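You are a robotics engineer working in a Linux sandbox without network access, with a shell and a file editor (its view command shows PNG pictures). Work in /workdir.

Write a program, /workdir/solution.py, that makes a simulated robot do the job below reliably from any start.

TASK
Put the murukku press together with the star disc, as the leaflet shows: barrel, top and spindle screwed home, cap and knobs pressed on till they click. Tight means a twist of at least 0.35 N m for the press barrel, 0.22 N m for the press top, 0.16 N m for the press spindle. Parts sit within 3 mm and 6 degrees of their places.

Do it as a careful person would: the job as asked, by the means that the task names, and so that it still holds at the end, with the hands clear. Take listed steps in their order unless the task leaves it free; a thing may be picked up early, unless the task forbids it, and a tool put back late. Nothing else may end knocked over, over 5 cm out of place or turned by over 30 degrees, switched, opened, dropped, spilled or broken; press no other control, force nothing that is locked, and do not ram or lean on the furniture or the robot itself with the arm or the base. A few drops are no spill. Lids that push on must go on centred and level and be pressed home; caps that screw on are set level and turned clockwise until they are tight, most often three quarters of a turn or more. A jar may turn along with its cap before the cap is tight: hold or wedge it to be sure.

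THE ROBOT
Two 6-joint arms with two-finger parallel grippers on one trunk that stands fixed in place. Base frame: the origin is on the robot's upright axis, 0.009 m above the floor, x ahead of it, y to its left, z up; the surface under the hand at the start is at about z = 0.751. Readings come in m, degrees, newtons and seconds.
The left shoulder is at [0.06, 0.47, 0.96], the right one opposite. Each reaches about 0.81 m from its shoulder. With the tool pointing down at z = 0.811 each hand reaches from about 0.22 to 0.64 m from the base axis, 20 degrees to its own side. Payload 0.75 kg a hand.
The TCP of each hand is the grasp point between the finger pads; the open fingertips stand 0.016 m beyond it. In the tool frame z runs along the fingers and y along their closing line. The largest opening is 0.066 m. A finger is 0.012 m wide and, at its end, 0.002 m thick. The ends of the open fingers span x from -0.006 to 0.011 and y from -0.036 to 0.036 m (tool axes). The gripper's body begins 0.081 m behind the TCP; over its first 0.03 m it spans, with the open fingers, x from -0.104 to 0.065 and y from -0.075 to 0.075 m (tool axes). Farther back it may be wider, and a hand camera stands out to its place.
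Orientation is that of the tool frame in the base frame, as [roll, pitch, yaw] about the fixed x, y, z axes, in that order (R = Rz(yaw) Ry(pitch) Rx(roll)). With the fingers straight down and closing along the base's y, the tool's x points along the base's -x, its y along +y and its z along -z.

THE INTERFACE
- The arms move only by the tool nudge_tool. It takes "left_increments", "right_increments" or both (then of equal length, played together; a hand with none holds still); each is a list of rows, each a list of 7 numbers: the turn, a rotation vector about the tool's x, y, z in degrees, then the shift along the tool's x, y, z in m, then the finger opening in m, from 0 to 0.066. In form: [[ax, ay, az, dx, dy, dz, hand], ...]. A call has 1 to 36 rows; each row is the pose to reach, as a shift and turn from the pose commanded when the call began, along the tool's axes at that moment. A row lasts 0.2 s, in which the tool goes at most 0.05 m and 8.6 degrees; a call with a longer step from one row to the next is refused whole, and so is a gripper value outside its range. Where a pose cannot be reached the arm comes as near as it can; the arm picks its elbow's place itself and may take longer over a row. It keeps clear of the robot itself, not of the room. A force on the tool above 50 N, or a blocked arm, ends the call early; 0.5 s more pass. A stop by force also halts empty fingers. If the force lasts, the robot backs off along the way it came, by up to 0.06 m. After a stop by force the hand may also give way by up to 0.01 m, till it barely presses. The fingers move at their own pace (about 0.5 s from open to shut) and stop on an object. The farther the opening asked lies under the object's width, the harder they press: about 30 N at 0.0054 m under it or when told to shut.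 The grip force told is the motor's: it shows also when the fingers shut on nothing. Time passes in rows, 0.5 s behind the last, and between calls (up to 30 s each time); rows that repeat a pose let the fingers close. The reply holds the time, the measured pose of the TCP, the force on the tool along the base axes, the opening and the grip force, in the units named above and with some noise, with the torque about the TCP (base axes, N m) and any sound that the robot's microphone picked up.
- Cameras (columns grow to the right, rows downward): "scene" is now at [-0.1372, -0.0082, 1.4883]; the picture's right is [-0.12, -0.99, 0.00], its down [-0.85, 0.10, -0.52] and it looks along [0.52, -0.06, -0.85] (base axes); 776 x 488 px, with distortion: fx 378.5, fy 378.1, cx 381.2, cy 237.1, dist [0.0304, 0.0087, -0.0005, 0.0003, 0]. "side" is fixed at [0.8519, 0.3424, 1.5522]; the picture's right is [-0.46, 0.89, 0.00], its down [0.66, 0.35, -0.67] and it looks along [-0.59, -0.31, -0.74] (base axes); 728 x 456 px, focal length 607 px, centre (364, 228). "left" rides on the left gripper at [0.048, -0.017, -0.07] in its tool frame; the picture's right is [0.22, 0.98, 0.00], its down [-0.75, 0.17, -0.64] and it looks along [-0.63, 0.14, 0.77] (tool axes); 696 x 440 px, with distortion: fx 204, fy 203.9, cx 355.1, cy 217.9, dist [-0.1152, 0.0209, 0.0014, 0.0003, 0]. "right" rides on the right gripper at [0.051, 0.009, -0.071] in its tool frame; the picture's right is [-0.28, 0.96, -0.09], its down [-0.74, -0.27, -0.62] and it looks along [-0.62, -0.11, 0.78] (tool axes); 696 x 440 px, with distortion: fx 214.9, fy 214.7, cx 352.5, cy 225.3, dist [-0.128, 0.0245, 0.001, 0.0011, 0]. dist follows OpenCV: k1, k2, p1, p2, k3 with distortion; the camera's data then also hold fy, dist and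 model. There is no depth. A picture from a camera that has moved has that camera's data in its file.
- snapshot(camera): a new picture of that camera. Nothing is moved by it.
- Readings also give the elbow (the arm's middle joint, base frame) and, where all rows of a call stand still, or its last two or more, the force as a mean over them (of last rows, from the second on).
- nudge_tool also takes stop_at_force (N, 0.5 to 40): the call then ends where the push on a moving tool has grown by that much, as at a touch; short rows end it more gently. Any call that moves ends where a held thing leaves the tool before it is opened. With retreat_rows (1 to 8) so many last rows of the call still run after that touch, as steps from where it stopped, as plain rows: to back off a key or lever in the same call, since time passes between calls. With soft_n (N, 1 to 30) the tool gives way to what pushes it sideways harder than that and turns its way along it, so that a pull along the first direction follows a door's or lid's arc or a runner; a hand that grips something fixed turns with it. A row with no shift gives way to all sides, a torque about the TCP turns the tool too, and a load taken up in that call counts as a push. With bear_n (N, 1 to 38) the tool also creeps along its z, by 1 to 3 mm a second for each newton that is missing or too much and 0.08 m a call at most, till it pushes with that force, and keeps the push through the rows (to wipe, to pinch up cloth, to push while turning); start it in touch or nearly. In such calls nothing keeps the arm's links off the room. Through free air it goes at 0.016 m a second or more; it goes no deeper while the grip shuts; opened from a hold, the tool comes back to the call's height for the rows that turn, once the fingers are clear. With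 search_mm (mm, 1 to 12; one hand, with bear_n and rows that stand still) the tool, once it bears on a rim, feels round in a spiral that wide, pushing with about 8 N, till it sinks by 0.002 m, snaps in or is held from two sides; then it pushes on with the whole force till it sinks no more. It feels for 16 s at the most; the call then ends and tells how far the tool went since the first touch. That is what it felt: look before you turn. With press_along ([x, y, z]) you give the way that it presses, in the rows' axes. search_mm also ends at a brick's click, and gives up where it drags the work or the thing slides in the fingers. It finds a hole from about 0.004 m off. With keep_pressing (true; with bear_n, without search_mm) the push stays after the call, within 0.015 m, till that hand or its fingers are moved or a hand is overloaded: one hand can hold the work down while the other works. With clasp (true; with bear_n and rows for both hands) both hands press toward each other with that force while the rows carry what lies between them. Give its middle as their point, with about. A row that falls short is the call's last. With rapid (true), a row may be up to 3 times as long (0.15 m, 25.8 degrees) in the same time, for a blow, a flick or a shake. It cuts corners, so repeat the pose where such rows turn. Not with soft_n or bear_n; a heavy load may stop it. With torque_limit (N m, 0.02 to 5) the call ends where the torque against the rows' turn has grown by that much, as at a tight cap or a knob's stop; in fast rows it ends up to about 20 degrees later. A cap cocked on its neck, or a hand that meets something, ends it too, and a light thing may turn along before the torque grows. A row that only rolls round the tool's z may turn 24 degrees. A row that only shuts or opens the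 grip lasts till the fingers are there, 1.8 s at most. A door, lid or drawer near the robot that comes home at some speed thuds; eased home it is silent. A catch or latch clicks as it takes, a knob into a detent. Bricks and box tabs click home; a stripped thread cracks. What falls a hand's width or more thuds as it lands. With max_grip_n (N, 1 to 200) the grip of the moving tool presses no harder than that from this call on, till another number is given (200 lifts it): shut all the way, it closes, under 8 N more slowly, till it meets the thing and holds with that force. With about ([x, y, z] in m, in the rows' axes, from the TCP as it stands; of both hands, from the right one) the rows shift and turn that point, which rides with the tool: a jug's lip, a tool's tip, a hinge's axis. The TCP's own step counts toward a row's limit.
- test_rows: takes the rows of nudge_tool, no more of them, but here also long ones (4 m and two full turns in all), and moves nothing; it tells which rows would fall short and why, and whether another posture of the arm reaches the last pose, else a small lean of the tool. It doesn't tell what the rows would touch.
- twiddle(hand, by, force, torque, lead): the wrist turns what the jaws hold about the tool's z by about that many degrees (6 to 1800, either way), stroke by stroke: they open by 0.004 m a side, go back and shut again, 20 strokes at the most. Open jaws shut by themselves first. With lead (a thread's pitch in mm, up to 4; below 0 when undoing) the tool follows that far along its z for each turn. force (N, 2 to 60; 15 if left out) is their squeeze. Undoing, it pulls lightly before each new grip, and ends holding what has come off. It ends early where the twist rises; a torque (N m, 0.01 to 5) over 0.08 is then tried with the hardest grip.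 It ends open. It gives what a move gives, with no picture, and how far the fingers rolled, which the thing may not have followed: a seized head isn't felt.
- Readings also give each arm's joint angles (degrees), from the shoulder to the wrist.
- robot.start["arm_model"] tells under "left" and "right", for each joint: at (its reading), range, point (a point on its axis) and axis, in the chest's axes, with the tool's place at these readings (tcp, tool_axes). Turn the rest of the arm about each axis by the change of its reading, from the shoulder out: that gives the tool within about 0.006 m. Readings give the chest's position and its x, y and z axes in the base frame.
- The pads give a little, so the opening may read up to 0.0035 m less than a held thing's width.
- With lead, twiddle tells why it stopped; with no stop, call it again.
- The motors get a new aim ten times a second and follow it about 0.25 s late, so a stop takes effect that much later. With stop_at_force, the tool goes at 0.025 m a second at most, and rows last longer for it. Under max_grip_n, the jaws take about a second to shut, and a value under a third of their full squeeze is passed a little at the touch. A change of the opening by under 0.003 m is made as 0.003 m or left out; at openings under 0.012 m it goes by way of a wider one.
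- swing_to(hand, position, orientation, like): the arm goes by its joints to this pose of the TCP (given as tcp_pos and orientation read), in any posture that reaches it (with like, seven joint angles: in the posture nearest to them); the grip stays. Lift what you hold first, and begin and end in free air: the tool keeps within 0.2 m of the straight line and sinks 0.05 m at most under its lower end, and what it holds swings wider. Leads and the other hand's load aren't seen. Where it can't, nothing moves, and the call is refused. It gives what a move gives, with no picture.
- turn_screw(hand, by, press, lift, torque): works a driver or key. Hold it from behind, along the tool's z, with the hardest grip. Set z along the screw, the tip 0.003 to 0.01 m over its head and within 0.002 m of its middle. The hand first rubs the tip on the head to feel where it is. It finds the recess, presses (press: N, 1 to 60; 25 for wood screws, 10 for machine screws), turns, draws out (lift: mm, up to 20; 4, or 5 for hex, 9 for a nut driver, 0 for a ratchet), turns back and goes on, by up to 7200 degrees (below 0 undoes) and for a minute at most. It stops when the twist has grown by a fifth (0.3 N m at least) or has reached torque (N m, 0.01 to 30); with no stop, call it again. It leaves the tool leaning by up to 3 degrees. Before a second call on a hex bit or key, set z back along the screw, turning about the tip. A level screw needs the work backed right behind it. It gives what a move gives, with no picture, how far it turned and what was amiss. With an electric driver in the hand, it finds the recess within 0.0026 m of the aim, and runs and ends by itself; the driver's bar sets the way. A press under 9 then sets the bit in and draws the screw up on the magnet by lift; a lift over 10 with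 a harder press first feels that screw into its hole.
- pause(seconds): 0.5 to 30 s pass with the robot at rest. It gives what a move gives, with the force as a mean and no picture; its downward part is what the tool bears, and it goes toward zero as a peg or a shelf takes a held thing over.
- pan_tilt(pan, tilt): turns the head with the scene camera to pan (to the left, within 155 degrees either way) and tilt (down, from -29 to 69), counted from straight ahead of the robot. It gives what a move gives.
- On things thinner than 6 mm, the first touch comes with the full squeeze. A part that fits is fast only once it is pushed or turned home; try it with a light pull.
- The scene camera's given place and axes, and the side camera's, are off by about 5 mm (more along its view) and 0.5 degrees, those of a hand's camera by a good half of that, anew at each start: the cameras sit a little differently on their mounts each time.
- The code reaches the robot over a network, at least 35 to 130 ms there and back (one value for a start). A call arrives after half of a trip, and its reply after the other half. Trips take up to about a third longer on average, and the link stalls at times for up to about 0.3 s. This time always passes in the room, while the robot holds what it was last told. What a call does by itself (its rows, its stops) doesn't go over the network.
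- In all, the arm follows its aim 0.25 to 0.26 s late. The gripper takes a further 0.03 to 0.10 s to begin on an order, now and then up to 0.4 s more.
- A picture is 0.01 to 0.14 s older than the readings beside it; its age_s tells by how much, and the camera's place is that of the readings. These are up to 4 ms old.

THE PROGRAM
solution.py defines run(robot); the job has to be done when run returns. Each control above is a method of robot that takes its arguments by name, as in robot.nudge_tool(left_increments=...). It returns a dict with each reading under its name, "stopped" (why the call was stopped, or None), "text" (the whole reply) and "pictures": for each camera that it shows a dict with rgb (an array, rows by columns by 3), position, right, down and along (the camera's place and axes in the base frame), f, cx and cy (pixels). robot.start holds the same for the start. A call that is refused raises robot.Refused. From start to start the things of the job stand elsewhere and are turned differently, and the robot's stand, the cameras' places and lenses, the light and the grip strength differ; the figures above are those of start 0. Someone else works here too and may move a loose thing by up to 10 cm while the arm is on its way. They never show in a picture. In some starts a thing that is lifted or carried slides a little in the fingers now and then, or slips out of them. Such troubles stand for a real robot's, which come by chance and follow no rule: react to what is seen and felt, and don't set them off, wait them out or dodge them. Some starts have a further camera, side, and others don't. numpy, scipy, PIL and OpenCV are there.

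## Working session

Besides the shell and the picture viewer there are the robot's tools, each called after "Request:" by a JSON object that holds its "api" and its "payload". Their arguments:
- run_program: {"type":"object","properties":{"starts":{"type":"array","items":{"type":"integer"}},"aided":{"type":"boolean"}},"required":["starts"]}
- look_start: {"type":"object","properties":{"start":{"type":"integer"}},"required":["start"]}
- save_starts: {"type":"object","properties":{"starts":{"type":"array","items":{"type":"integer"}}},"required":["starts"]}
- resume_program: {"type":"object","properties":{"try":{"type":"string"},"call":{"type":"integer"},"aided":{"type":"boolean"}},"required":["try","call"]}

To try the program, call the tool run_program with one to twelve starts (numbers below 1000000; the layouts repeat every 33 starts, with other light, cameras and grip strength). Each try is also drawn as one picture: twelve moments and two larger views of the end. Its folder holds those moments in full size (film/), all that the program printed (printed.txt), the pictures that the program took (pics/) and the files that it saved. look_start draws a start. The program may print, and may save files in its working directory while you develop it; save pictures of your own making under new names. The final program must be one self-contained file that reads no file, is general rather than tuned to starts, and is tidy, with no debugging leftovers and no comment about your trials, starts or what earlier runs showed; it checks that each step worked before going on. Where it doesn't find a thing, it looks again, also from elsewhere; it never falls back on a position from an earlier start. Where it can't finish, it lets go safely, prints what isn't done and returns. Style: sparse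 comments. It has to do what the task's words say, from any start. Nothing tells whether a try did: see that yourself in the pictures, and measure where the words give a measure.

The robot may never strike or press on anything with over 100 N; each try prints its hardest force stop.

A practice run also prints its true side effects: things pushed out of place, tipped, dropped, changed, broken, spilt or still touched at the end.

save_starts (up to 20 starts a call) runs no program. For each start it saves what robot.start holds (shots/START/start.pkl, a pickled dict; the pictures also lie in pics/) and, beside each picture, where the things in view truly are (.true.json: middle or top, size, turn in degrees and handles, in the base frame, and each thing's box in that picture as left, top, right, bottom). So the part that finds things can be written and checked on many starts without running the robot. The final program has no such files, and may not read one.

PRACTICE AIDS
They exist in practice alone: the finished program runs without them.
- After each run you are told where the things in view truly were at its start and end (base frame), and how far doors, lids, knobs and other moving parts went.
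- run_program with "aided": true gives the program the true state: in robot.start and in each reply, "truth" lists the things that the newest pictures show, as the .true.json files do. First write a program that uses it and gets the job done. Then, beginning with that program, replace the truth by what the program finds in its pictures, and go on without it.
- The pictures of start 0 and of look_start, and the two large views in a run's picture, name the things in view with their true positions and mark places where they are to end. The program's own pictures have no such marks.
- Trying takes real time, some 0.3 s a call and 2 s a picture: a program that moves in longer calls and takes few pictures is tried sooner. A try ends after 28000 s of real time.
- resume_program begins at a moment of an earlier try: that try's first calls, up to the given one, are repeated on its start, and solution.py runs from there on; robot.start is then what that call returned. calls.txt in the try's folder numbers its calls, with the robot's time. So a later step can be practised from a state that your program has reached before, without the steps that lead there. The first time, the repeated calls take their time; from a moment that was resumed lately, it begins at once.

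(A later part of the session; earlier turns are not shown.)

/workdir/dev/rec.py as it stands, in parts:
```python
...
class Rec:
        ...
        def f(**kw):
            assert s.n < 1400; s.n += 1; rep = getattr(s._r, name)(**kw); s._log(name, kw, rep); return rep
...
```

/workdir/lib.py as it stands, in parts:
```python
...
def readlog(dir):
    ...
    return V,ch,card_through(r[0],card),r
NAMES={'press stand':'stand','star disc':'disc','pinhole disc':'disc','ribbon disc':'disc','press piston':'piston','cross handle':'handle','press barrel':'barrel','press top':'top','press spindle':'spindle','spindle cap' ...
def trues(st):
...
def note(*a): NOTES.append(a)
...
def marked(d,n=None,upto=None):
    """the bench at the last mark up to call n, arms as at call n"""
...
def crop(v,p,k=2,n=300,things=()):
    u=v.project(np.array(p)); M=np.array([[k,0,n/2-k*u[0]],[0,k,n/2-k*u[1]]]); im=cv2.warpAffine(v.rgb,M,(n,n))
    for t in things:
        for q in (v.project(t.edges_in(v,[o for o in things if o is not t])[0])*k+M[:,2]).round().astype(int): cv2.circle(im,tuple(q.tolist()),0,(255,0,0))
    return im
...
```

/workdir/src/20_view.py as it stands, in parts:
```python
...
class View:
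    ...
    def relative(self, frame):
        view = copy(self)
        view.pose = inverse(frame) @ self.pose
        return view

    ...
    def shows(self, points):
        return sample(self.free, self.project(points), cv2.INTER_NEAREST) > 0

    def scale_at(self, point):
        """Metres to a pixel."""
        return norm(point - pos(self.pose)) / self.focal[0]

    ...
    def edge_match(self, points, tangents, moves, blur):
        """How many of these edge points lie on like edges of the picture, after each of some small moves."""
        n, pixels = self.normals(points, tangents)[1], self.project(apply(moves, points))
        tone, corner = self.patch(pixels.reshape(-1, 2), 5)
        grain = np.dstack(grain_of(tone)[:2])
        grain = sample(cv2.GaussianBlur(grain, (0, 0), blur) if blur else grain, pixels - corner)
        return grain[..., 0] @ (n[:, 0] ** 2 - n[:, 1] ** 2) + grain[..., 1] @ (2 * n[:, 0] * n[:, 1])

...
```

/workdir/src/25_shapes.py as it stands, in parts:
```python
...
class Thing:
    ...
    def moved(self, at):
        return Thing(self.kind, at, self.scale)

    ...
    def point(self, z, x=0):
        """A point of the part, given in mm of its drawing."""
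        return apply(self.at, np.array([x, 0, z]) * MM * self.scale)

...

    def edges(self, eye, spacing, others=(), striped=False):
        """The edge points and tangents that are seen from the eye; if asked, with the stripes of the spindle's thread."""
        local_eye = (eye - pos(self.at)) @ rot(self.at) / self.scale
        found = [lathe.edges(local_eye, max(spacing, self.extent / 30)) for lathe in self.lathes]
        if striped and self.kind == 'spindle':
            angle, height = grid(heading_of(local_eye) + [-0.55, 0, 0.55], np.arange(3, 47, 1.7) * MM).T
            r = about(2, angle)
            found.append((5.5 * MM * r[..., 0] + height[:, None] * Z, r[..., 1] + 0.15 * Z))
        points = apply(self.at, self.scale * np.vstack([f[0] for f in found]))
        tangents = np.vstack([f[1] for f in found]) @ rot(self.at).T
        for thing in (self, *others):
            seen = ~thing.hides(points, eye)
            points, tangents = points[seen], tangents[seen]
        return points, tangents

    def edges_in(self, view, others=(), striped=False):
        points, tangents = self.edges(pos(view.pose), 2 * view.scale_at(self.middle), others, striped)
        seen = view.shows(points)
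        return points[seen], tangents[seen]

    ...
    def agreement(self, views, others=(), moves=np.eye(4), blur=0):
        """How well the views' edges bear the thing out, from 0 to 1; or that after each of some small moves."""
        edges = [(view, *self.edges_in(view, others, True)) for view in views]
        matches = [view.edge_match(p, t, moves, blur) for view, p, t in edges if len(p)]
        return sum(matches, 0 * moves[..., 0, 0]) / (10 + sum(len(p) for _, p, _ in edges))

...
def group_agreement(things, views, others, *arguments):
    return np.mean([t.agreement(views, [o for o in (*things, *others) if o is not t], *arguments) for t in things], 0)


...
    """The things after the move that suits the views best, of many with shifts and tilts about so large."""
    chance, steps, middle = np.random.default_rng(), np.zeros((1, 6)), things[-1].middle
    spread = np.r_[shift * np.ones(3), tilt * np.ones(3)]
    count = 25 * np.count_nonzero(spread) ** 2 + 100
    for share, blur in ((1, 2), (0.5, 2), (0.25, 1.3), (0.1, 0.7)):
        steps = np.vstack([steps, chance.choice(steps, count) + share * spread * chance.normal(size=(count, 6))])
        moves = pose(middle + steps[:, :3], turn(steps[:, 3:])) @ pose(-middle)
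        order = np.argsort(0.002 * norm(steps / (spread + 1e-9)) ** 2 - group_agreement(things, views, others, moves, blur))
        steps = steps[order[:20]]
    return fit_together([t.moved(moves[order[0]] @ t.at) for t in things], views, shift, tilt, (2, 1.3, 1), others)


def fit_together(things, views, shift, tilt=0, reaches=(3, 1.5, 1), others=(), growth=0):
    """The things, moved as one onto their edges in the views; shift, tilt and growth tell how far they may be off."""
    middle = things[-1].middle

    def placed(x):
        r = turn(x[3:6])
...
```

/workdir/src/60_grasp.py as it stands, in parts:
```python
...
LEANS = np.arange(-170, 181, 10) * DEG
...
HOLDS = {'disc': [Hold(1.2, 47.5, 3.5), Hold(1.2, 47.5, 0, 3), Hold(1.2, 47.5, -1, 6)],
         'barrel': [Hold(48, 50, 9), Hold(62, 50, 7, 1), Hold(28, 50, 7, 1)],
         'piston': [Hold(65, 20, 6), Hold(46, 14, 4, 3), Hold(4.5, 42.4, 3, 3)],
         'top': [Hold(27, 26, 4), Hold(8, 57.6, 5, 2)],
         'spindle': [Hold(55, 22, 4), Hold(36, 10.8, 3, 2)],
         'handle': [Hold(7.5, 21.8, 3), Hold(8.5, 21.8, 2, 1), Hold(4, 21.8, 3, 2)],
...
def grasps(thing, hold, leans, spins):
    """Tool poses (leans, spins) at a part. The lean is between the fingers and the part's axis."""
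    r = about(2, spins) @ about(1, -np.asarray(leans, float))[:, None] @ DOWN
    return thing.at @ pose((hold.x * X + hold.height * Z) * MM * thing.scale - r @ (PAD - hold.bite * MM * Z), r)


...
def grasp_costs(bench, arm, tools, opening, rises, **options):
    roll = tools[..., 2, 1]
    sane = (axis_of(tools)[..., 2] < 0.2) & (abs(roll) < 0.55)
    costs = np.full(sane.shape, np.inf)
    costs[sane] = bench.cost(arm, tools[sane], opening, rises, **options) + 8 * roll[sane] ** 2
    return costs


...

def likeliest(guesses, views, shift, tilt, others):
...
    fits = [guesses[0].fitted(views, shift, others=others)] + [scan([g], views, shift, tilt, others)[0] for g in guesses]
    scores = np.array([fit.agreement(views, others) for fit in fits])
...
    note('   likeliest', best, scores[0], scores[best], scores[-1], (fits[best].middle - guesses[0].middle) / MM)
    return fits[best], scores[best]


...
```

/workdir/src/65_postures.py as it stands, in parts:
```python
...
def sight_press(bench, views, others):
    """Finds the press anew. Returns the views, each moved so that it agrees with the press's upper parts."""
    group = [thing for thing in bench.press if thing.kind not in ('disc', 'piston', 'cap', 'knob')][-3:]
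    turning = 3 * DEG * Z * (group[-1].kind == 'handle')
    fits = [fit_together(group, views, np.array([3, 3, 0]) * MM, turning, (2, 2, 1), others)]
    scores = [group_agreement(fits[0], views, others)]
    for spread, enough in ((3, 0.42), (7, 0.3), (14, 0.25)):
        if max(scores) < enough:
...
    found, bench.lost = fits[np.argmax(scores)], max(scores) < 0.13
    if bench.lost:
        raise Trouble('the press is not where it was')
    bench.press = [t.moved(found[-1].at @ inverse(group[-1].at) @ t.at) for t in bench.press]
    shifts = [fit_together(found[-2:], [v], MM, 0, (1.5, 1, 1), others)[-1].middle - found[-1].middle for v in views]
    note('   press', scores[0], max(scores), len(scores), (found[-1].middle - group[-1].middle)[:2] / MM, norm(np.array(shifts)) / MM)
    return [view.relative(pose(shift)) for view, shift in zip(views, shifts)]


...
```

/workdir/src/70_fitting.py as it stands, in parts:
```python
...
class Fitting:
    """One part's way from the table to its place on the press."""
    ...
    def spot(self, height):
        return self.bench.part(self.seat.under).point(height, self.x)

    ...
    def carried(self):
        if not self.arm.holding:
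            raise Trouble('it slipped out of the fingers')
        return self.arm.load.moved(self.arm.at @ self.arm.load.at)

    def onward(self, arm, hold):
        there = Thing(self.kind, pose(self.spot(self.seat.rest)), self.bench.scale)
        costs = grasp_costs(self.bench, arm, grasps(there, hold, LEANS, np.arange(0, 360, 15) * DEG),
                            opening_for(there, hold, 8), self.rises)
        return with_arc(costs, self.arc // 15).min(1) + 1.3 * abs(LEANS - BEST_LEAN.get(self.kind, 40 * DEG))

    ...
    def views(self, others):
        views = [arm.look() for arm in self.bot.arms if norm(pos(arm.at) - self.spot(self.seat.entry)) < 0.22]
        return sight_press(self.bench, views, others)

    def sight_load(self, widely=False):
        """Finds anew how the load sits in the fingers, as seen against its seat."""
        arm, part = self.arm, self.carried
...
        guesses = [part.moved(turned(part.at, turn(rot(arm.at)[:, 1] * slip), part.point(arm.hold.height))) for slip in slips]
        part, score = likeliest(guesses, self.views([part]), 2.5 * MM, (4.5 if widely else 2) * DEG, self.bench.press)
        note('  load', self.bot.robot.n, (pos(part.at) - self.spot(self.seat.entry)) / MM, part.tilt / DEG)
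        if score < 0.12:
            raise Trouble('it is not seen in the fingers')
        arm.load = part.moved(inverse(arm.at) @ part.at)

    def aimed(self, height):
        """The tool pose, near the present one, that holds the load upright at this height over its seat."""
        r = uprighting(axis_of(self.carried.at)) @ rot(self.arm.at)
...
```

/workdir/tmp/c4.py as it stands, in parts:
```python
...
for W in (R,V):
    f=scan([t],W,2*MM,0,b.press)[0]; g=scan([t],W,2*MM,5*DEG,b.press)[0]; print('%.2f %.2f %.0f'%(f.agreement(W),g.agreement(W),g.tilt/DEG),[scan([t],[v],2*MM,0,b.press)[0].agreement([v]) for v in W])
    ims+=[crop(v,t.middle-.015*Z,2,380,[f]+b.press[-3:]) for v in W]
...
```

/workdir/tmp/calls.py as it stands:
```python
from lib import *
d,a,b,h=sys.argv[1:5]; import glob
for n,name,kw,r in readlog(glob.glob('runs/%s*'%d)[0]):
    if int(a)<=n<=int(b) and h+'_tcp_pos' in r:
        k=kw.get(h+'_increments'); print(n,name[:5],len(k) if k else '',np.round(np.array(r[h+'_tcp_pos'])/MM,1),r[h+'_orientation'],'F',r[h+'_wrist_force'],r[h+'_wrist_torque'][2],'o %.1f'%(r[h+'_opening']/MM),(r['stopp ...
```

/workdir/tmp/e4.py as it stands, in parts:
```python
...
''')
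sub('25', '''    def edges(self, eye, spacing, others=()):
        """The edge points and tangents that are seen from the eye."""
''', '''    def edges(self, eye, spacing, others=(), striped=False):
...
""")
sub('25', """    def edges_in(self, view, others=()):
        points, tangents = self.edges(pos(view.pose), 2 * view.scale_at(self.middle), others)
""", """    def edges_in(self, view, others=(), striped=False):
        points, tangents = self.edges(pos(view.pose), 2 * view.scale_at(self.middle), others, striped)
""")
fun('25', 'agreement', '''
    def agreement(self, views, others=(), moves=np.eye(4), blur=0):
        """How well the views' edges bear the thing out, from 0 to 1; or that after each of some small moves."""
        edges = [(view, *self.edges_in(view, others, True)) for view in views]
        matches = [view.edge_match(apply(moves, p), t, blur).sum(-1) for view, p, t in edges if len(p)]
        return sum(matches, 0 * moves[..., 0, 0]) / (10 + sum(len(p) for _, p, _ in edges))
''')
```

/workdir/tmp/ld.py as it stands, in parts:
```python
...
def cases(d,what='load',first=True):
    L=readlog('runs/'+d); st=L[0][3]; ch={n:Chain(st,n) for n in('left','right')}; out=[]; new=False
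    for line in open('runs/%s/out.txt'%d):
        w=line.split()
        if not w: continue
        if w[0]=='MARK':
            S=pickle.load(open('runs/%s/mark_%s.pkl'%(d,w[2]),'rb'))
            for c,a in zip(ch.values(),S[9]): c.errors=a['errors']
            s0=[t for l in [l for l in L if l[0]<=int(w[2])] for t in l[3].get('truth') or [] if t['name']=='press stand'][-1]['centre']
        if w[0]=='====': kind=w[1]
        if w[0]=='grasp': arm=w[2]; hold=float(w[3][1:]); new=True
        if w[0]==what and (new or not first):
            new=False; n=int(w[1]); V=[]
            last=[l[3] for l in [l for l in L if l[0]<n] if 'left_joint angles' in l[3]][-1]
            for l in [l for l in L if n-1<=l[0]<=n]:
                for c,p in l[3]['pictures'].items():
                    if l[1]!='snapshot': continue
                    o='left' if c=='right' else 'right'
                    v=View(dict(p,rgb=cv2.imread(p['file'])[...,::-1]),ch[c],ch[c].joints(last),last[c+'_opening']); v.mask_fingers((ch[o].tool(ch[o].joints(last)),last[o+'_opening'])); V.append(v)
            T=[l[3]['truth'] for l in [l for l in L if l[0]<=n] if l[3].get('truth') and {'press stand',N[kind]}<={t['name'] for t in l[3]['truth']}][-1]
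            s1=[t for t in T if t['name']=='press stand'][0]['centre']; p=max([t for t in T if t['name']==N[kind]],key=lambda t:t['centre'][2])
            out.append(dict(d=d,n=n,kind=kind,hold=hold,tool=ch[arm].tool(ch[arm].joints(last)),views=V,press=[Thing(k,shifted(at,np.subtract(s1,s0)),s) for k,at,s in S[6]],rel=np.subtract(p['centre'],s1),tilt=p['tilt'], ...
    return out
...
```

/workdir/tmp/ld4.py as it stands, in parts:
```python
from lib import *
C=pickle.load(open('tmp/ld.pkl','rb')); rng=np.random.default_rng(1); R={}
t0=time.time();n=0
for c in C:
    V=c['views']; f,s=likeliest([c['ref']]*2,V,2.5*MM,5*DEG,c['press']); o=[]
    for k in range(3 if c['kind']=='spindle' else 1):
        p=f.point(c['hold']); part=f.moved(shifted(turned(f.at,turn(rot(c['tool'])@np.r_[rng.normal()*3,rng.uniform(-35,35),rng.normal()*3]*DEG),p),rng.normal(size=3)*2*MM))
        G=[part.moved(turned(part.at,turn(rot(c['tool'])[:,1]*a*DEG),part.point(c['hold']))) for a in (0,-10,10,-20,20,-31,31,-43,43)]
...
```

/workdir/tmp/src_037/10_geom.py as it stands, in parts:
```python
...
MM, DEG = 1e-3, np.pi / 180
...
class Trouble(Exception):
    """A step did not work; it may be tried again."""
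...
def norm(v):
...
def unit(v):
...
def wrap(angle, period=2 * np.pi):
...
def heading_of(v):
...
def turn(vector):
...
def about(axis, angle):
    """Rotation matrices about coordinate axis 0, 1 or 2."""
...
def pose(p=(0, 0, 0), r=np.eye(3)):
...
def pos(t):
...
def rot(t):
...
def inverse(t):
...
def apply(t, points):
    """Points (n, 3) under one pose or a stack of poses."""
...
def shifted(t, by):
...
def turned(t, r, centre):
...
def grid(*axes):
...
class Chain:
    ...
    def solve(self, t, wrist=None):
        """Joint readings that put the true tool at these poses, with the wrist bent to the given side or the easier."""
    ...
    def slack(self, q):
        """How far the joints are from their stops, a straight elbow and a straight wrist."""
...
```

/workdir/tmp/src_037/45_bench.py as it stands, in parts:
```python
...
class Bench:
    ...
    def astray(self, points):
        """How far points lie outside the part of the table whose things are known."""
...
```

View /workdir/tmp/a.png

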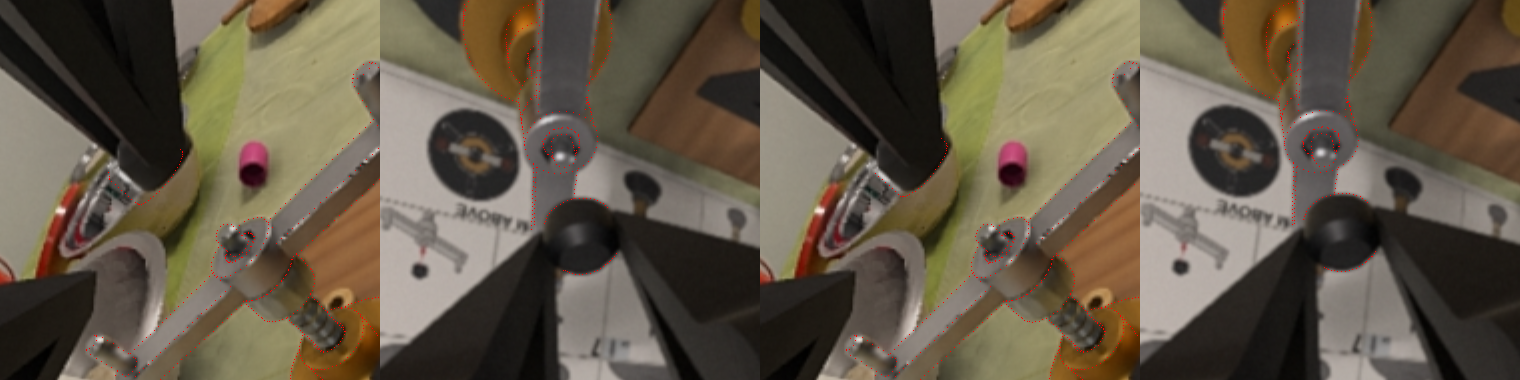

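```bash
cd /workdir && cat > tmp/e10.py <<'EOF'
from tmp.ed import *
sub('25',"def edges(self, eye, spacing, others=(), striped=False):","def edges(self, eye, spacing, others=()):")
sub('25',"that are seen from the eye; if asked, with the stripes of the spindle's thread.","that are seen from the eye.")
sub('25','''        if striped and self.kind == 'spindle':
            angle, height = grid(heading_of(local_eye) + [-0.55, 0, 0.55], np.arange(3, 47, 1.7) * MM).T
            r = about(2, angle)
            found.append((5.5 * MM * r[..., 0] + height[:, None] * Z, r[..., 1] + 0.15 * Z))
''','')
fun('25','edges_in','''    def edges_in(self, view, others=()):
        points, tangents = self.edges(pos(view.pose), 2 * view.scale_at(self.middle), others)
        seen = view.shows(points)
        return points[seen], tangents[seen]

    def stripes_in(self, view):
        """Points and tangents along the ridges of the spindle's thread."""
        facing = heading_of(apply(inverse(self.at), pos(view.pose)))
        angle, height = grid(facing + np.array([-0.55, 0, 0.55]), np.arange(3, 47, 1.7) * MM).T
        points = apply(self.at, self.scale * (5.5 * MM * about(2, angle)[..., 0] + height[:, None] * Z))
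        seen = view.shows(points) & (self.kind == 'spindle')
        return points[seen], (about(2, angle[seen])[..., 1] + 0.15 * Z) @ rot(self.at).T
''')
fun('25','agreement','''    def agreement(self, views, others=(), moves=None, blur=0):
        """How well the views' edges bear the thing out, from 0 to 1; or that after each of some small moves a view."""
        matches, count = np.zeros(moves[0].shape[:-2] if moves else ()), 10
        for view, move in zip(views, moves or [np.eye(4)] * len(views)):
            edges = self.edges_in(view, others)
            for (points, tangents), weight in ((edges, 1), (self.stripes_in(view), len(edges[0]) / 120)):
                matches += weight * view.edge_match(points, tangents, move, blur) if len(points) else 0
            count += len(edges[0])
        return matches / count
''')
fun('25','scan','''def scan(things, views, shift, tilt, others):
    """Tries many moves with shifts and tilts about so large. Returns the best one's score and the things after it.

    Two cameras' lines of sight never quite meet, so the gap between them is sought as well."""
    chance, steps, middle = np.random.default_rng(), np.zeros((1, 7)), things[-1].middle
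    gaps = np.outer([0.5, -0.5], unit(np.cross(pos(views[0].pose) - middle, pos(views[-1].pose) - middle)))
    spread = np.r_[shift * np.ones(3), tilt * np.ones(3), 0.8 * MM]
    count = 25 * np.count_nonzero(spread) ** 2
    for share, blur in ((1, 2.5), (0.5, 2), (0.3, 1.4), (0.18, 1), (0.1, 0.6)):
        steps = np.vstack([steps, chance.choice(steps, count) + share * spread * chance.normal(size=(count, 7))])
        moves = pose(middle + steps[:, :3], turn(steps[:, 3:6])) @ pose(-middle)
        scores = group_agreement(things, views, others, [shifted(moves, steps[:, 6:] * gap) for gap in gaps], blur)
        order = np.argsort(0.002 * norm(steps / (spread + 1e-9)) ** 2 - scores)
        steps = steps[order[:20]]
    views = [view.relative(pose(steps[0, 6] * gap)) for view, gap in zip(views, gaps)]
    things = fit_together([t.moved(moves[order[0]] @ t.at) for t in things], views, shift, tilt / 3, (2, 1.3, 1), others)
    return group_agreement(things, views, others), things
''')
fun('60','likeliest','''def likeliest(guesses, views, shift, tilt, others):
    """The guess that the views bear out best once it is fitted, and how well; the first, unturned, wins a near tie."""
    scores, fits = zip(*(scan([guess], views, shift, tilt * (k > 0), others) for k, guess in enumerate(guesses[:1] + guesses)))
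    best = np.argmax(scores * np.interp(np.arange(len(fits)), [0, 1, 2], [1.09, 1.04, 1]))
    note('   likeliest', best, scores[0], scores[best], scores[-1], (fits[best][0].middle - guesses[0].middle) / MM)
    return fits[best][0], scores[best]
''')
sub('65','''            fits.append(scan(group, views, spread * MM * (X + Y), turning * spread / 2, others))
            scores.append(group_agreement(fits[-1], views, others) - 1.5 * norm(fits[-1][-1].middle - group[-1].middle))
''','''            fits.append(scan(group, views, spread * MM * (X + Y), turning * spread / 2, others)[1])
            scores.append(group_agreement(fits[-1], views, others) - 1.5 * norm(fits[-1][-1].middle - group[-1].middle))
''')
fun('70','sight_load','''    def sight_load(self, widely=False):
        """Finds anew how the load sits in the fingers, as seen against its seat."""
        arm, load = self.arm, self.arm.load
        views = [view.relative(arm.at) for view in self.views([self.carried])]
        press = [thing.moved(inverse(arm.at) @ thing.at) for thing in self.bench.press]
        slips = np.array([0, -11, 11, -23, 23, -36, 36] if widely else [0]) * DEG
        guesses = [load.moved(turned(load.at, about(1, slip), load.point(arm.hold.height))) for slip in slips]
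        load, score = likeliest(guesses, views, 2.5 * MM, np.array([1.5, 2.5, 1.5]) * (1 + widely) * DEG, press)
        if score < 0.16:
            raise Trouble('it is not seen in the fingers')
        arm.load = load
        note('  load', self.bot.robot.n, (pos(self.carried.at) - self.spot(self.seat.entry)) / MM, self.carried.tilt / DEG)
''')
sub('70',"""        return sight_press(self.bench, views, others)""","""        if not views:
            raise Trouble('no camera gets a view of the press')
        return sight_press(self.bench, views, others)""")
EOF
./py tmp/e10.py; sed -i "s/f,s=likeliest(\[c\['ref'\]\]\*2,V,2.5\*MM,5\*DEG,c\['press'\])/s,(f,)=scan([c['ref']],V,2.5*MM,5*DEG,c['press'])/" tmp/ld4.py; ./py tmp/ld4.py | cut -c1-250; ./show 038_start4 'watch\|down\|   press\|settled\|likeliest' | awk '/==== knob/,0' | sed 's/ S \[/ [/'| cut -c1-100 | awk 'NR<14 || !/load/' | head -50
```

```text
disc 0.72/0.71 t0/0 0.72:0.0 | 0.71/0.72 t1/0 0.71:0.1 | 0.67/0.67 t1/1 0.67:0.0 | 0.69/0.69 t1/0 0.69:0.1 | 0.71/0.71 t0/0 0.71:0.0 | 0.70/0.70 t1/0 0.70:0.2
barrel 0.41/0.42 t0/0 0.42:0.1 | 0.38/0.39 t1/1 0.39:0.8 | 0.39/0.39 t1/1 0.40:0.1 | 0.44/0.46 t1/1 0.46:0.1 | 0.37/0.42 t0/1 0.42:0.2 | 0.38/0.39 t2/1 0.39:0.1
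piston 0.52/0.54 t0/0 0.54:0.0 | 0.52/0.52 t1/1 0.51:0.0 | 0.48/0.55 t0/0 0.54:0.1 | 0.55/0.55 t0/1 0.55:0.0 | 0.50/0.50 t1/1 0.50:0.0 | 0.55/0.55 t0/1 0.55:0.1
top 0.49/0.49 t1/0 0.48:0.1 | 0.46/0.47 t1/1 0.47:0.0 | 0.44/0.45 t1/1 0.44:0.1 | 0.43/0.44 t1/1 0.44:0.4 | 0.40/0.42 t1/0 0.43:0.8 | 0.33/0.45 t0/0 0.46:0.2
spindle 0.34/0.56 t1/1 0.55:0.2 0.57:0.2 0.55:0.1 | 0.26/0.40 t0/0 0.40:0.1 0.40:0.1 0.40:0.1 | 0.27/0.50 t3/3 0.53:0.7 0.53:0.8 0.53:0.7 | 0.19/0.34 t0/0 0.35:42.2 0.33:0.2 0.34:0.3 | 0.27/0.51 t2/2 0.51:0.3 0.51:0.3 0.50:0.2 | 0.13/0.41 t4/5 0.40:0
handle 0.49/0.50 t2/1 0.50:0.4 | 0.51/0.51 t1/1 0.51:0.2 | 0.51/0.52 t1/1 0.52:0.0
cap 0.63/0.65 t4/0 0.64:0.3 | 0.59/0.61 t7/0 0.59:0.7 | 0.60/0.59 t6/1 0.60:0.4
knob 0.61/0.61 t2/2 0.61:0.0 | 0.63/0.64 t1/1 0.64:0.1 | 0.37/0.49 t24/35 0.67:1.0 | 0.62/0.63 t2/1 0.62:0.1 | 0.60/0.74 t1/1 0.74:0.2 | 0.69/0.70 t1/1 0.68:0.1
3.2582259089858443
==== knob
 grasp 0.146 right (20.5 22.8 5) 40 False
 at [ 0.1 -0.3 -1. ]
 grip -0.272
 load 853 [-1.2 1.5 21.8] 0.248 T [ 47 24 224] y76 t0 [ 428 -134] y-57
 load 856 [-1. -1.3 4.7] 0.483 T [ 47 22 208] y76 t0 [ 428 -134] y-57
 load 866 [ 2.4 -3. -15.9] 1.59 T [ 49 24 187] y78 t1 [ 428 -134] y-57
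 load 869 [-0.1 2.5 6.5] 0.525 T [ 47 27 209] y78 t1 [ 428 -134] y-57
 load 881 [ 1.9 -2. -14.8] 0.29 T [ 49 24 188] y71 t1 [ 428 -134] y-57
 load 884 [-0.7 1.3 6.5] 0.447 T [ 47 24 209] y71 t1 [ 428 -134] y-57
 load 896 [ 2.7 -3. -16. ] 0.114 T [ 49 24 187] y66 t0 [ 428 -134] y-57
 load 899 [0.2 2.7 6.3] 0.385 T [ 46 29 210] y66 t1 [ 428 -134] y-57
 load 913 [ 1.5 -1.8 -15.9] 0.188 T [ 47 26 188] y60 t0 [ 428 -134] y-57
TROUBLE 986 it does not go in T [ 48 25 188] y42 t1 [ 428 -134] y-57
 grasp 0.304 right (20.5 22.8 5) 40 False
 at [0.6 0.4 0.6]
 grip -0.272
TROUBLE 1159 it does not go in T [ 48 26 199] y43 t1 [ 428 -134] y-57
 grasp 0.221 right (20.5 22.8 5) 40 False
 at [-0.2 0.6 -0.9]
 grip -0.272
 INSPECT 1245 0.391 2.29 0 0.626 T [ 47 26 190] y90 t0 [ 428 -134] y-57
 push 3 [0. 0. 0.] 5.89 
 push 7 [-1.4 -2.6 -0.2] 2.63 
 push 11 [-1.5 -2.6 -1.6] 7 
 push 15 [-2.2 -3.2 -2. ] 5.11 
 push 19 [-2.6 -4.9 -2.5] 9.4 
 INSPECT 1266 0.556 1.53 0 0.646 T [ 47 26 190] y92 t0 [ 428 -134] y-57
TROUBLE 1266 it did not click T [ 47 26 190] y92 t0 [ 428 -134] y-57
 INSPECT 1282 2.01 1.75 0.585 0.599 T [ 47 26 190] y92 t0 [ 428 -134] y-57
 pinch right [ 1.5 -0.1 -0.1] 38.2 snap
 INSPECT 1298 1.13 0.573 0 0.648 T [ 47 26 189] y92 t0 [ 428 -134] y-57
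MARK knob 1301 clock 1753 real 3821 cpu 205 mem 324
==== knob
 grasp 1.92 right (20.5 22.8 5) 70 False
 at [ 0.9 -0.2 -0.4]
 grip -0.272
 INSPECT 1395 0.131 3.54 0.276 0.679 T [-47 -25 190] y146 t0 [ 428 -134] y-57
 reply = getattr(self.robot, control)(**arguments) File "solution.py", line 2110, in f assert s.n < 
```

```bash
cd /workdir && cat > pushes <<'EOF'
#!/bin/sh
./show $1 'zzz' | awk "/==== $2/,/MARK $2/" | tr -d '[]' | grep 'push\|INSPECT\|TROUB\|pinch' | awk '/push/{printf "%s:%d(%.0f,%.0f,%.1f)%s ", $2, $6,$3,$4,$5,$7; next} {print "\n" substr($0,1,75)}' | grep -v '^$'
EOF
chmod +x pushes; ./pushes 038_start5 cap;  for s in 2 4 9 11; do ./pushes 038_start$s cap; done; grep -h pinch runs/038*/out.txt | cut -c1-70;  ./py - <<'EOF'
from lib import *
for s in (4,5):
  for l in readlog('runs/038_start%d'%s):
    if l[3].get('stopped') and 'force' in l[3]['stopped']: print(s,l[0],l[1],l[3]['stopped'][:90],l[3].get('heard'))
EOF
```

```text
3:7(0,0,0.0) 7:9(-0,-0,-0.8) 11:13(-0,-0,-1.0) 15:16(-0,-0,-1.3) 24:22(-0,-1,-1.7) 
 INSPECT 1175 0.289 -0.142 0 0.507 T  0 0 172 y17 t0 S 453 -94 y-133
3:5(0,0,0.0) 7:2(-0,-1,-0.2) 11:6(-0,-1,-0.3) 15:13(-1,-1,-0.6) 19:13(-1,-1,-0.7) 23:17(-4,-4,-1.8) 
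 INSPECT 1200 1.19 -1.78 0.601 0.482 T  0 0 172 y14 t0 S 453 -94 y-133
TROUBLE 1200 it did not click T  0 0 172 y14 t0 S 453 -94 y-133
 INSPECT 1216 0.948 -2.37 2.15 0.382 T  0 0 172 y14 t0 S 453 -94 y-133
3:6(0,0,0.0) 7:7(-1,-1,-0.3) 11:12(-1,-1,-0.4) 15:15(-1,-2,-1.0) 19:12(-2,-2,-0.9) 23:19(-2,-2,-1.1) 27:21(-2,-2,-1.2) 43:25(-4,-4,-2.2) 
 INSPECT 1240 0.916 -1.86 0 0.474 T  0 0 172 y14 t0 S 453 -94 y-133
TROUBLE 1240 it did not click T  0 0 172 y14 t0 S 453 -94 y-133
 INSPECT 1258 0.828 -2.46 1.53 0.392 T  0 0 172 y14 t0 S 453 -94 y-133
3:4(0,0,0.0) 7:18(-0,-0,-0.4) 11:19(-1,-1,-1.1) 15:17(-1,-1,-1.0) 19:21(-1,-1,-1.0) 23:26(-1,-1,-1.0) 27:29(-1,-1,-1.1) 45:35(-1,-2,-1.2) 
 INSPECT 1284 0.704 -2.04 0 0.468 T  0 0 172 y23 t0 S 453 -94 y-133
TROUBLE 1284 it did not click T  0 0 172 y23 t0 S 453 -94 y-133
 INSPECT 1302 0.859 -2.38 1.56 0.387 T  0 0 172 y23 t0 S 453 -94 y-133
3:7(0,0,0.0) 7:7(-0,-0,-0.1) 11:8(-1,-1,-0.4) 15:14(-2,-1,-1.1) 19:13(-1,-2,-1.1) 23:15(-2,-2,-1.2) 27:27(-2,-2,-1.2) 47:28(-2,-2,-1.2) 
 INSPECT 1327 0.49 -1.85 0 0.571 T  0 0 171 y21 t0 S 453 -94 y-133
3:4(0,0,0.0) 7:7(-1,0,-0.4) 11:3(-1,1,-0.6) 15:10(-1,1,-0.6) 24:17(-1,2,-0.9)snap 
 INSPECT 809 0.459 -1.2 0.801 0.404 T  0 0 178 y136 t0 S 431 33 y-84
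3:6(0,0,0.0) 7:9(0,-0,-0.2) 11:13(-0,-0,-0.5) 15:17(-1,-0,-0.8) 24:22(-1,-1,-3.6) 
 INSPECT 807 0.372 0.402 0 0.539 T  0 0 184 y-155 t0 S  428 -134 y-57
3:5(0,0,0.0) 7:5(0,-0,-0.0) 11:5(-0,-0,-0.0) 15:11(-0,-0,-0.1) 19:17(-0,-0,-0.2) 23:18(-0,-0,-0.2) 41:24(-0,-0,-0.3) 
 INSPECT 830 0.15 -0.733 0 0.555 T  0 0 183 y-155 t0 S  428 -134 y-57
3:0(0,0,0.0) 7:4(-0,-0,-1.2)snap 
 INSPECT 907 0.0752 -1.13 0 0.53 T  0 0 183 y-41 t0 S 487 -31 y-143
3:0(0,0,0.0) 7:6(0,-0,-0.1) 11:14(-0,-1,-0.7) 15:16(-1,-1,-0.7) 24:20(-1,-2,-1.5)snap 
 INSPECT 633 0.365 -1.21 0.415 0.497 T  0 0 195 y-107 t0 S 419 81 y-81
  pinch left [ 0.4  0.3 -1.5] 38.3 snap
  pinch left [ 0.3 -0.7 -0.1] 38.3 snap
  pinch left [ 0.7  0.1 -0.6] 38 snap
  pinch left [ 0.   0.1 -0.1] 38.1 snap
  pinch right [ 1.5 -0.1 -0.1] 38.2 snap
  pinch right [-0.8  0.5 -0.6] 37.9 snap
  pinch left [ 0.2 -0.7  0.4] 38.1 snap
  pinch right [-0.5  0.6 -0.5] 38.1 snap
4 820 nudge_tool stopped in row 3 (right hand): the force on the tool passed its limit at 50 N (the reading snap
5 594 nudge_tool stopped in row 3 (right hand): the force on the tool passed its limit at 50 N (the reading None
5 1274 nudge_tool stopped in row 3 (right hand): the force on the tool passed its limit at 63 N (the reading None
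5 1317 nudge_tool stopped in row 3 (right hand): the force on the tool passed its limit at 58 N (the reading snap
```

```bash
cd /workdir && cat > tmp/c5.py <<'EOF'
from lib import *
b=marked('038_start8'); h=[t for t in b.loose if t.kind=='handle'][0]; f=Fitting(b,'handle')
print(h.middle,h.tilt/DEG,[(t.kind,((t.middle-h.middle)/MM).round()) for t in b.solids if norm(t.middle-h.middle)<.11], b.astray(h.middle))
for a in b.bot.arms:
    H=HOLDS['handle'][1]; print(a.name,'on',np.sort(f.onward(a,H))[:3],'pick',np.sort(grasp_costs(b,a,grasps(h,H,LEANS,np.array([0,np.pi])),.03,(0,.012,.028,.045),thing=h).ravel())[:3])
a=b.bot.arms[1]; T=grasps(h,H,np.arange(-40,41,20)*DEG,np.array([0,np.pi])).reshape(-1,4,4); q=a.solve(T); print(np.c_[q/DEG,a.slack(q)/DEG,b.gaps(a,q,.03,skip=[h]).min(1)/MM].round()); print(a.limits.T/DEG)
EOF
./py tmp/c5.py;  ./show 038_start9 'watch\|down\|   press\|settled\|likeliest\|twist\|load' | awk '/==== barrel/,/MARK barrel/;/==== spindle/,/MARK spindle/' | sed 's/ S \[/ [/; s/False //'| cut -c1-110 | grep -v '^ at\|grip'; ./show 038_start7 'watch\|down\|   press\|settled\|likeliest\|twist\|load\|stroke ' | awk '/==== top/,/MARK top/' | cut -c1-100
```

```text
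[ 0.37 -0.48  0.76] 177.1491307878054 [('handle', array([0., 0., 0.]))] -0.10567821382974074
left on [0.86 0.91 1.08] pick [inf inf inf]
right on [0.1  0.33 0.33] pick [1.05 1.06 1.11]
[[  27.   90.   94.  100. -143.   11.  -45. -198.]
 [ -20.   92.   73. -118. -153.   21.  -54. -198.]
 [  14.   97.   84.   89. -164.   11.  -65. -236.]
 [ -11.   98.   72. -103. -168.   26.  -70. -236.]
 [   1.  100.   77.   20. -182.  -44.  -83. -250.]
 [  -0.  100.   76.   15. -181.  132.  -83. -249.]
 [ -11.   98.   73.   76.  161.   24.  -41. -237.]
 [  13.   97.   83.  -94.  157.   10.  -37. -238.]
 [ -19.   92.   73.   62.  145.   20.  -26. -201.]
 [  26.   90.   93.  -82.  136.   10.  -23. -202.]]
[[-175. -104.    2. -175. -105. -175.]
 [ 175.   70.  178.  175.  126.  175.]]
==== barrel
 grasp 1.47 left (48 50 9) 90 False
 grasp 1.43 left (48 50 9) 90 False
 grasp 1.44 left (48 50 9) 90 False
 INSPECT 178 0.795 5.53 0.836 0.4 T [ 0 0 72] y84 t0 [486 -35] y-70
 strokes right 142 18
 stroke 188 5.53 18 18 [-0.2 1. -0.9] 0.152 49.9 T [ 0 0 71] y-51 t0 [487 -34] y-70
 stroke 197 4.09 18 18 [0.4 1. 1.1] 0.0313 48.5 stopped in row 21 (right hand) T [ 0 0 70] y173 t0 [487 -34] y
 stroke 206 3.34 18 18 [-0.1 0.5 -0.8] 0.144 50.2 T [ 0 0 70] y37 t0 [488 -33] y-69
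 stroke 214 2.82 18 18 [ 0.4 0.6 -1. ] 0.143 48.5 T [ 0 0 69] y-98 t0 [488 -33] y-69
 stroke 220 2.25 18 18 [ 0.3 0.5 -0.6] 0.116 49.9 T [ 0 0 68] y126 t0 [489 -33] y-69
TROUBLE 227 the fingers did not close on it T [ 0 0 68] y127 t0 [489 -33] y-69
 INSPECT 244 0.131 1.52 0 0.352 T [ 0 0 68] y127 t0 [489 -33] y-69
 strokes right 135 18
 stroke 253 1.52 17 17 [ 0.1 0.8 -0.2] 0.143 48.5 T [ 0 0 67] y-6 t0 [490 -32] y-69
 stroke 259 0.779 17 17 [-3.6 3.9 -0.7] 0.36 48.5 T [ 0 0 67] y-124 t0 [486 -29] y-99
 stroke 267 0.456 1 7 [ 0. -2.2 -0.1] -0.407 48.5 stopped in row 3 (right hand): T [ 0 0 67] y-125 t0 [487 -28
 stroke 274 0.00731 0 0 [-0.3 0.5 -0.4] 0.0478 49.9 T [ 0 0 67] y-125 t0 [487 -28] y-100
 stroke 287 0.215 7 7 [-2. -0.3 -0.4] 0.517 49 T [ 0 0 67] y-165 t0 [487 -28] y-140
 TIGHT 0.637 T [ 0 0 67] y-167 t0 [487 -29] y-140
 INSPECT 301 0.345 -0.0454 0 0.504 T [ 0 0 67] y-167 t0 [487 -29] y-140
MARK barrel 305 clock 448 real 878 cpu 57 mem 322
==== spindle
 grasp 0.47 right (55 22 4) 40 False
 INSPECT 638 0.727 19.2 1.11 0.326 T [ 0 0 161] y-155 t0 [487 -31] y-143
 strokes right 128 36
 stroke 647 19.2 16 16 [-0.7 0.5 0.7] 0.31 21.1 T [ 0 0 160] y85 t0 [487 -31] y-143
 stroke 653 16.8 16 16 [ 0.3 0.3 -0.3] 0.283 21.1 T [ 0 0 158] y-36 t0 [487 -31] y-143
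 stroke 659 15.1 16 16 [-0.1 0.4 0.1] 0.248 21.1 T [ 0 0 156] y-153 t0 [487 -31] y-143
 stroke 666 13.5 16 16 [ 0.1 0. -1.2] 0.319 21.1 T [ 0 0 155] y86 t0 [487 -31] y-143
 stroke 674 12 16 16 [-0. 0.2 -0.1] 0.312 20.9 T [ 0 0 153] y-35 t0 [487 -31] y-143
 stroke 682 10.2 16 16 [-0.2 0.6 0.1] 0.072 21.1 T [ 0 0 151] y-154 t0 [487 -31] y-143
 stroke 688 8.58 16 16 [ 0.6 -0.1 -1.1] 0.282 21.1 T [ 0 0 150] y86 t0 [487 -31] y-143
 stroke 697 6.91 16 16 [-0. 0.2 0.7] 0.156 20.9 T [ 0 0 148] y-35 t0 [487 -31] y-143
 stroke 703 5.2 16 16 [ 0.6 -0.2 -3.2] 0.282 21.1 T [ 0 0 146] y-155 t0 [487 -31] y-143
 stroke 709 3.7 16 16 [-0.3 0.6 -0.7] 0.32 21.1 T [ 0 0 145] y85 t0 [487 -31] y-143
 stroke 715 1.95 16 16 [ 0.3 0.3 -1. ] 0.437 20.9 T [ 0 0 143] y-33 t0 [487 -31] y-143
 stroke 721 0.386 7 7 [-1.4 -1.1 -0.6] 0.12 21.1 T [ 0 0 143] y-35 t0 [487 -31] y-143
 stroke 735 0.386 7 7 [-1.7 -1.1 0.5] 0.215 20.9 T [ 0 0 143] y-37 t0 [487 -31] y-143
 stroke 750 0.364 7 7 [-1.1 -0.7 -0.4] 0.173 20.9 T [ 0 0 143] y-37 t0 [487 -31] y-143
 stroke 766 0.299 7 7 [-1.3 -0.9 -0.3] 0.194 20.9 T [ 0 0 143] y-38 t0 [487 -31] y-143
 stroke 780 0.379 7 7 [-1.7 -0.7 0.8] 0.171 21.1 T [ 0 0 143] y-38 t0 [487 -31] y-143
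 stroke 794 0.221 7 7 [-1.5 -0.6 0.3] 0.253 20.9 T [ 0 0 143] y-39 t0 [487 -31] y-143
 TIGHT 0.156 T [ 0 0 143] y-39 t0 [487 -31] y-143
 INSPECT 810 0.193 0.327 0 0.293 T [ 0 0 143] y-39 t0 [487 -31] y-143
MARK spindle 814 clock 1182 real 2417 cpu 103 mem 322
==== top
 grasp 0.299 left (27 26 4) 30 False
 at [-0.1 0.5 -0.3]
 grip 0.24
 INSPECT 551 0.577 5.64 0 0.476 T [ 0 0 110] y-153 t0 S [426 -35] y-139
 strokes right 338 0
 TIGHT 0.425 T [ 0 0 104] y-92 t0 S [419 -43] y-150
 INSPECT 620 2.38 -0.785 2.18 0.466 T [ 0 0 104] y-92 t0 S [419 -43] y-150
TROUBLE 620 it does not sit in its place T [ 0 0 104] y-92 t0 S [419 -43] y-150
 INSPECT 638 0.424 -0.217 0 0.406 T [ 0 0 104] y-92 t0 S [419 -43] y-150
MARK top 642 clock 887 real 1698 cpu 109 mem 320
```

```bash
cd /workdir && cat > tmp/tw.py <<'EOF'
from lib import *
import re
d,kind=sys.argv[1:3]; L=readlog('runs/'+d); N={'spindle':'press spindle','top':'press top','barrel':'press barrel'}
txt=open('runs/%s/out.txt'%d).read(); txt=txt[txt.index('==== '+kind):]; txt=txt[:txt.index('MARK')]
def tr(n):
    for l in L:
        T={t['name']:t for t in l[3].get('truth') or []}
        if l[0]>=n and N[kind] in T and 'press stand' in T: return T[N[kind]]['yaw']-T['press stand']['yaw'],T['press stand']['yaw']
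o=[]
for line in txt.split('\n'):
    w=line.replace('[',' ').replace(']',' ').split()
    if w and w[0]=='strokes': print(d,line)
    if w and w[0]=='stroke': n=int(w[1]); print(' ',' '.join(o)) if o else 0; o=[]
    if w and w[0]=='twist':
        r,s=tr(n+int(w[1])+1); o.append(('%d/%d: '%(wrap(r,360),s) if not o or (r,s)!=last else '')+'%d'%(100*float(w[2]))+('p%d,h%d'%(float(w[3]),float(w[10])) if int(w[1])%4==3 else '')); last=(r,s)
print(' ',' '.join(o))
EOF
for s in 9 2 4 5 7 8 11; do ./py tmp/tw.py 038_start$s spindle; done; ./py tmp/tr.py 038_start9 92 180 stand barrel | cut -c1-120 | head -12
```

```text
038_start9   strokes right 128 36
  108/-143: 6 107/-143: 10 9 4p8,h-3 9
  106/-143: -3 6 11 14p7,h-3 8 5 4
  106/-143: 10 16 17 6p7,h-3 -2 6
  105/-143: 8 16 13 11p8,h-3 2 3
  105/-143: 8 14 20 11p8,h-3 2 3
  104/-143: 9 15 16 12p8,h-3 8 3 0
038_start2   strokes left 142 24
  -61/-82: 3 21 -62/-82: 21 20p7,h-3 25 23 18 16p12,h-8 17 16 13 12p12,h-13 12 19 21 23p12,h-18
  -64/-82: 5 15 14 16p8,h-2 20 20 19 21p12,h-8 16 11 18 22p12,h-13 18 -63/-83: 16 8 17p12,h-18
  -64/-83: 5 14 14 19p8,h-3 20 18 20 20p12,h-8 19 17 -65/-83: 17 18p12,h-13 16 17 13 18p12,h-18
  -65/-83: 6 11 16 14p8,h-3 19 14 21 -65/-84: 13p12,h-8 24 30 -66/-84: 20 23p12,h-13 23 20 20 22p12,h-18
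038_start4   strokes right 338 0
  -150/-57: -7 13 10 -151/-57: 16p7,h-3 16 -152/-57: 17 15 -153/-57: 23p12,h-7 25 -154/-57: 19 21 -155/-57: 20p12,h-12 -156/-57: 28 26 21 19p12,h-18
  -157/-57: 0 27 22 26p7,h-3 22 14 13 18p12,h-8 18 23 20 25p12,h-12 20 21 23 -158/-57: 21p12,h-18
038_start5   strokes right 330 0
  -16/-133: 3 18 8 15p7,h-3 14 15 18 23p12,h-7 22 20 22 -17/-133: 23p12,h-12 16 22 15 20p12,h-17
  -18/-133: -2 22 17 16p7,h-3 18 14 18 15p12,h-8 20 19 24 21p12,h-12 25 18 23 17p12,h-18
  -19/-133: 1 27 25 24p7,h-2 21 14 11 7p12,h-8 19 17 25 22p12,h-13 -20/-133: 19 28 26 23p12,h-17
038_start7   strokes right 165 12
  -111/-156: -2 24 -112/-156: 31 -113/-156: 37p7,h-2 -114/-156: 33
038_start8   strokes right 330 0
  95/88: 1 25 94/88: 34 36p7,h-2
038_start11   strokes left 330 0
  130/-81: 3 25 129/-81: 38 36p5,h-2
92 pause secon press stand [470.  -9. 791.] y -98.0 t 0
92 pause secon press barrel [494. 233. 788.] y 25.0 t 93
101 nudge left_ press barrel [492. 238. 788.] y 102.0 t 93
102 nudge left_ press barrel [486. 252. 788.] y 110.0 t 93
108 pause secon press stand [472.  -8. 791.] y -98.0 t 0
121 swing right press stand [486. -35. 791.] y -70.0 t 0
145 nudge left_ press barrel [485. 251. 833.] y 109.0 t 93
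146 swing left press barrel [484. 251. 892.] y 110.0 t 93
148 nudge left_ press barrel [472. -10. 950.] y 83.0 t 3
149 swing left press barrel [471.  -9. 888.] y 83.0 t 2
155 nudge left_ press barrel [486. -34. 871.] y 84.0 t 0
159 nudge left_ press barrel [486. -35. 868.] y 83.0 t 1
```

```bash
cd /workdir && ./show 038_start9 'zz' | awk '/==== disc/,/MARK disc/' | cut -c1-110; ./py tmp/calls.py 038_start9 104 123 right | grep swing | cut -c1-100; ./py tmp/calls.py 038_start9 96 123 left | cut -c1-70 | awk 'NR%2'
```

```text
==== disc
 grasp 1.58 left (1.2 47.5 3.5) 20 False
 likeliest 1 0.638 0.691 0.691 [-0.7 -0.5 0.4]
 likeliest 0 0.724 0.724 0.724 [-0.2 -0.1 0.3]
 at [-0.6 0.2 -0.8]
 grip 0.406
 watch right 0.13 22 120 15 4.94e-08 1
 press 0.542 0.542 1 [0.6 1.6] [0.6 0.6]
 likeliest 0 0.566 0.566 0.114 [-0. -0.6 -0.5]
 load 110 [-0.6 -2.1 29. ] 0.159 T [-1 -2 69] y-16 t0 S [472 -8] y-98
 press 0.501 0.501 1 [0.1 0.2] [0.5 0.4]
 likeliest 0 0.608 0.608 0.615 [ 0.2 -0.1 0.2]
 load 113 [-0. -1. 10.6] 0.151 T [-1 -1 51] y-16 t0 S [472 -8] y-98
 settled True [-0. -0.3 8.3]
 press 0.578 0.578 1 [-0.1 -0.1] [0.6 0.5]
 likeliest 0 0.736 0.736 0.506 [-0.4 -0.7 -0.5]
 INSPECT 120 0.793 -0.507 0 0.736 T [-1 0 28] y-16 t0 S [472 -8] y-98
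MARK disc 123 clock 165 real 347 cpu 41 mem 322
104 swing  [ 300.  -500.7 1080.5] [-180.0, 0.2, -179.8] F [6.3, -0.4, 4.4] -0.02 o 66.0  
106 swing  [ 447.2 -136.   849.6] [106.0, -30.9, 139.4] F [1.5, 1.8, 2.8] -0.1 o 66.0  
107 swing  [446.6 -68.5 839.8] [106.3, -31.2, 139.3] F [-8.9, -12.8, 7.5] 0.21 o 65.8  
117 swing  [446.2 -65.8 838.6] [106.4, -31.2, 139.3] F [-6.8, -6.1, 4.3] 0.12 o 66.0  
121 swing  [ 300.1 -500.5 1079.7] [179.9, -0.2, 180.0] F [0.1, 1.1, -6.2] 0.0 o 66.0  
122 swing  [ 300.  -500.5 1080. ] [179.9, -0.2, -179.9] F [0.1, 0.4, -6.1] -0.02 o 66.0  
97 nudge 5 [411.6 216.  806.7] [178.5, 20.8, -137.4] F [0.3, -0.5, 3.8
100 nudge 2 [411.2 216.1 784.3] [178.0, 20.7, -137.8] F [-0.1, -0.2, 3
102 nudge 9 [411.2 216.2 829.7] [177.8, 21.0, -138.0] F [-1.2, 1.8, -6
104 swing  [470.9  -6.5 871.2] [178.4, 18.7, 124.6] F [2.1, -2.9, 3.4]
106 swing  [470.9  -6.4 870.4] [178.4, 18.7, 124.7] F [3.3, -5.5, 3.6]
108 pause  [471.1  -6.2 870.4] [178.4, 18.7, 124.7] F [3.3, -4.9, 2.9]
114 nudge 2 [471.5  -4.1 849.4] [178.4, 18.8, 124.8] F [3.1, -3.3, 2.4
116 nudge 6 [472.   -3.7 873.4] [178.6, 18.6, 125.0] F [-2.9, 2.1, -5.
118 pause  [471.3  -5.3 876. ] [178.7, 19.1, 124.8] F [11.0, -12.2, -0
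122 swing  [ 300.4  499.1 1080.8] [180.0, 0.2, 179.7] F [7.0, 0.3, 4.0
```

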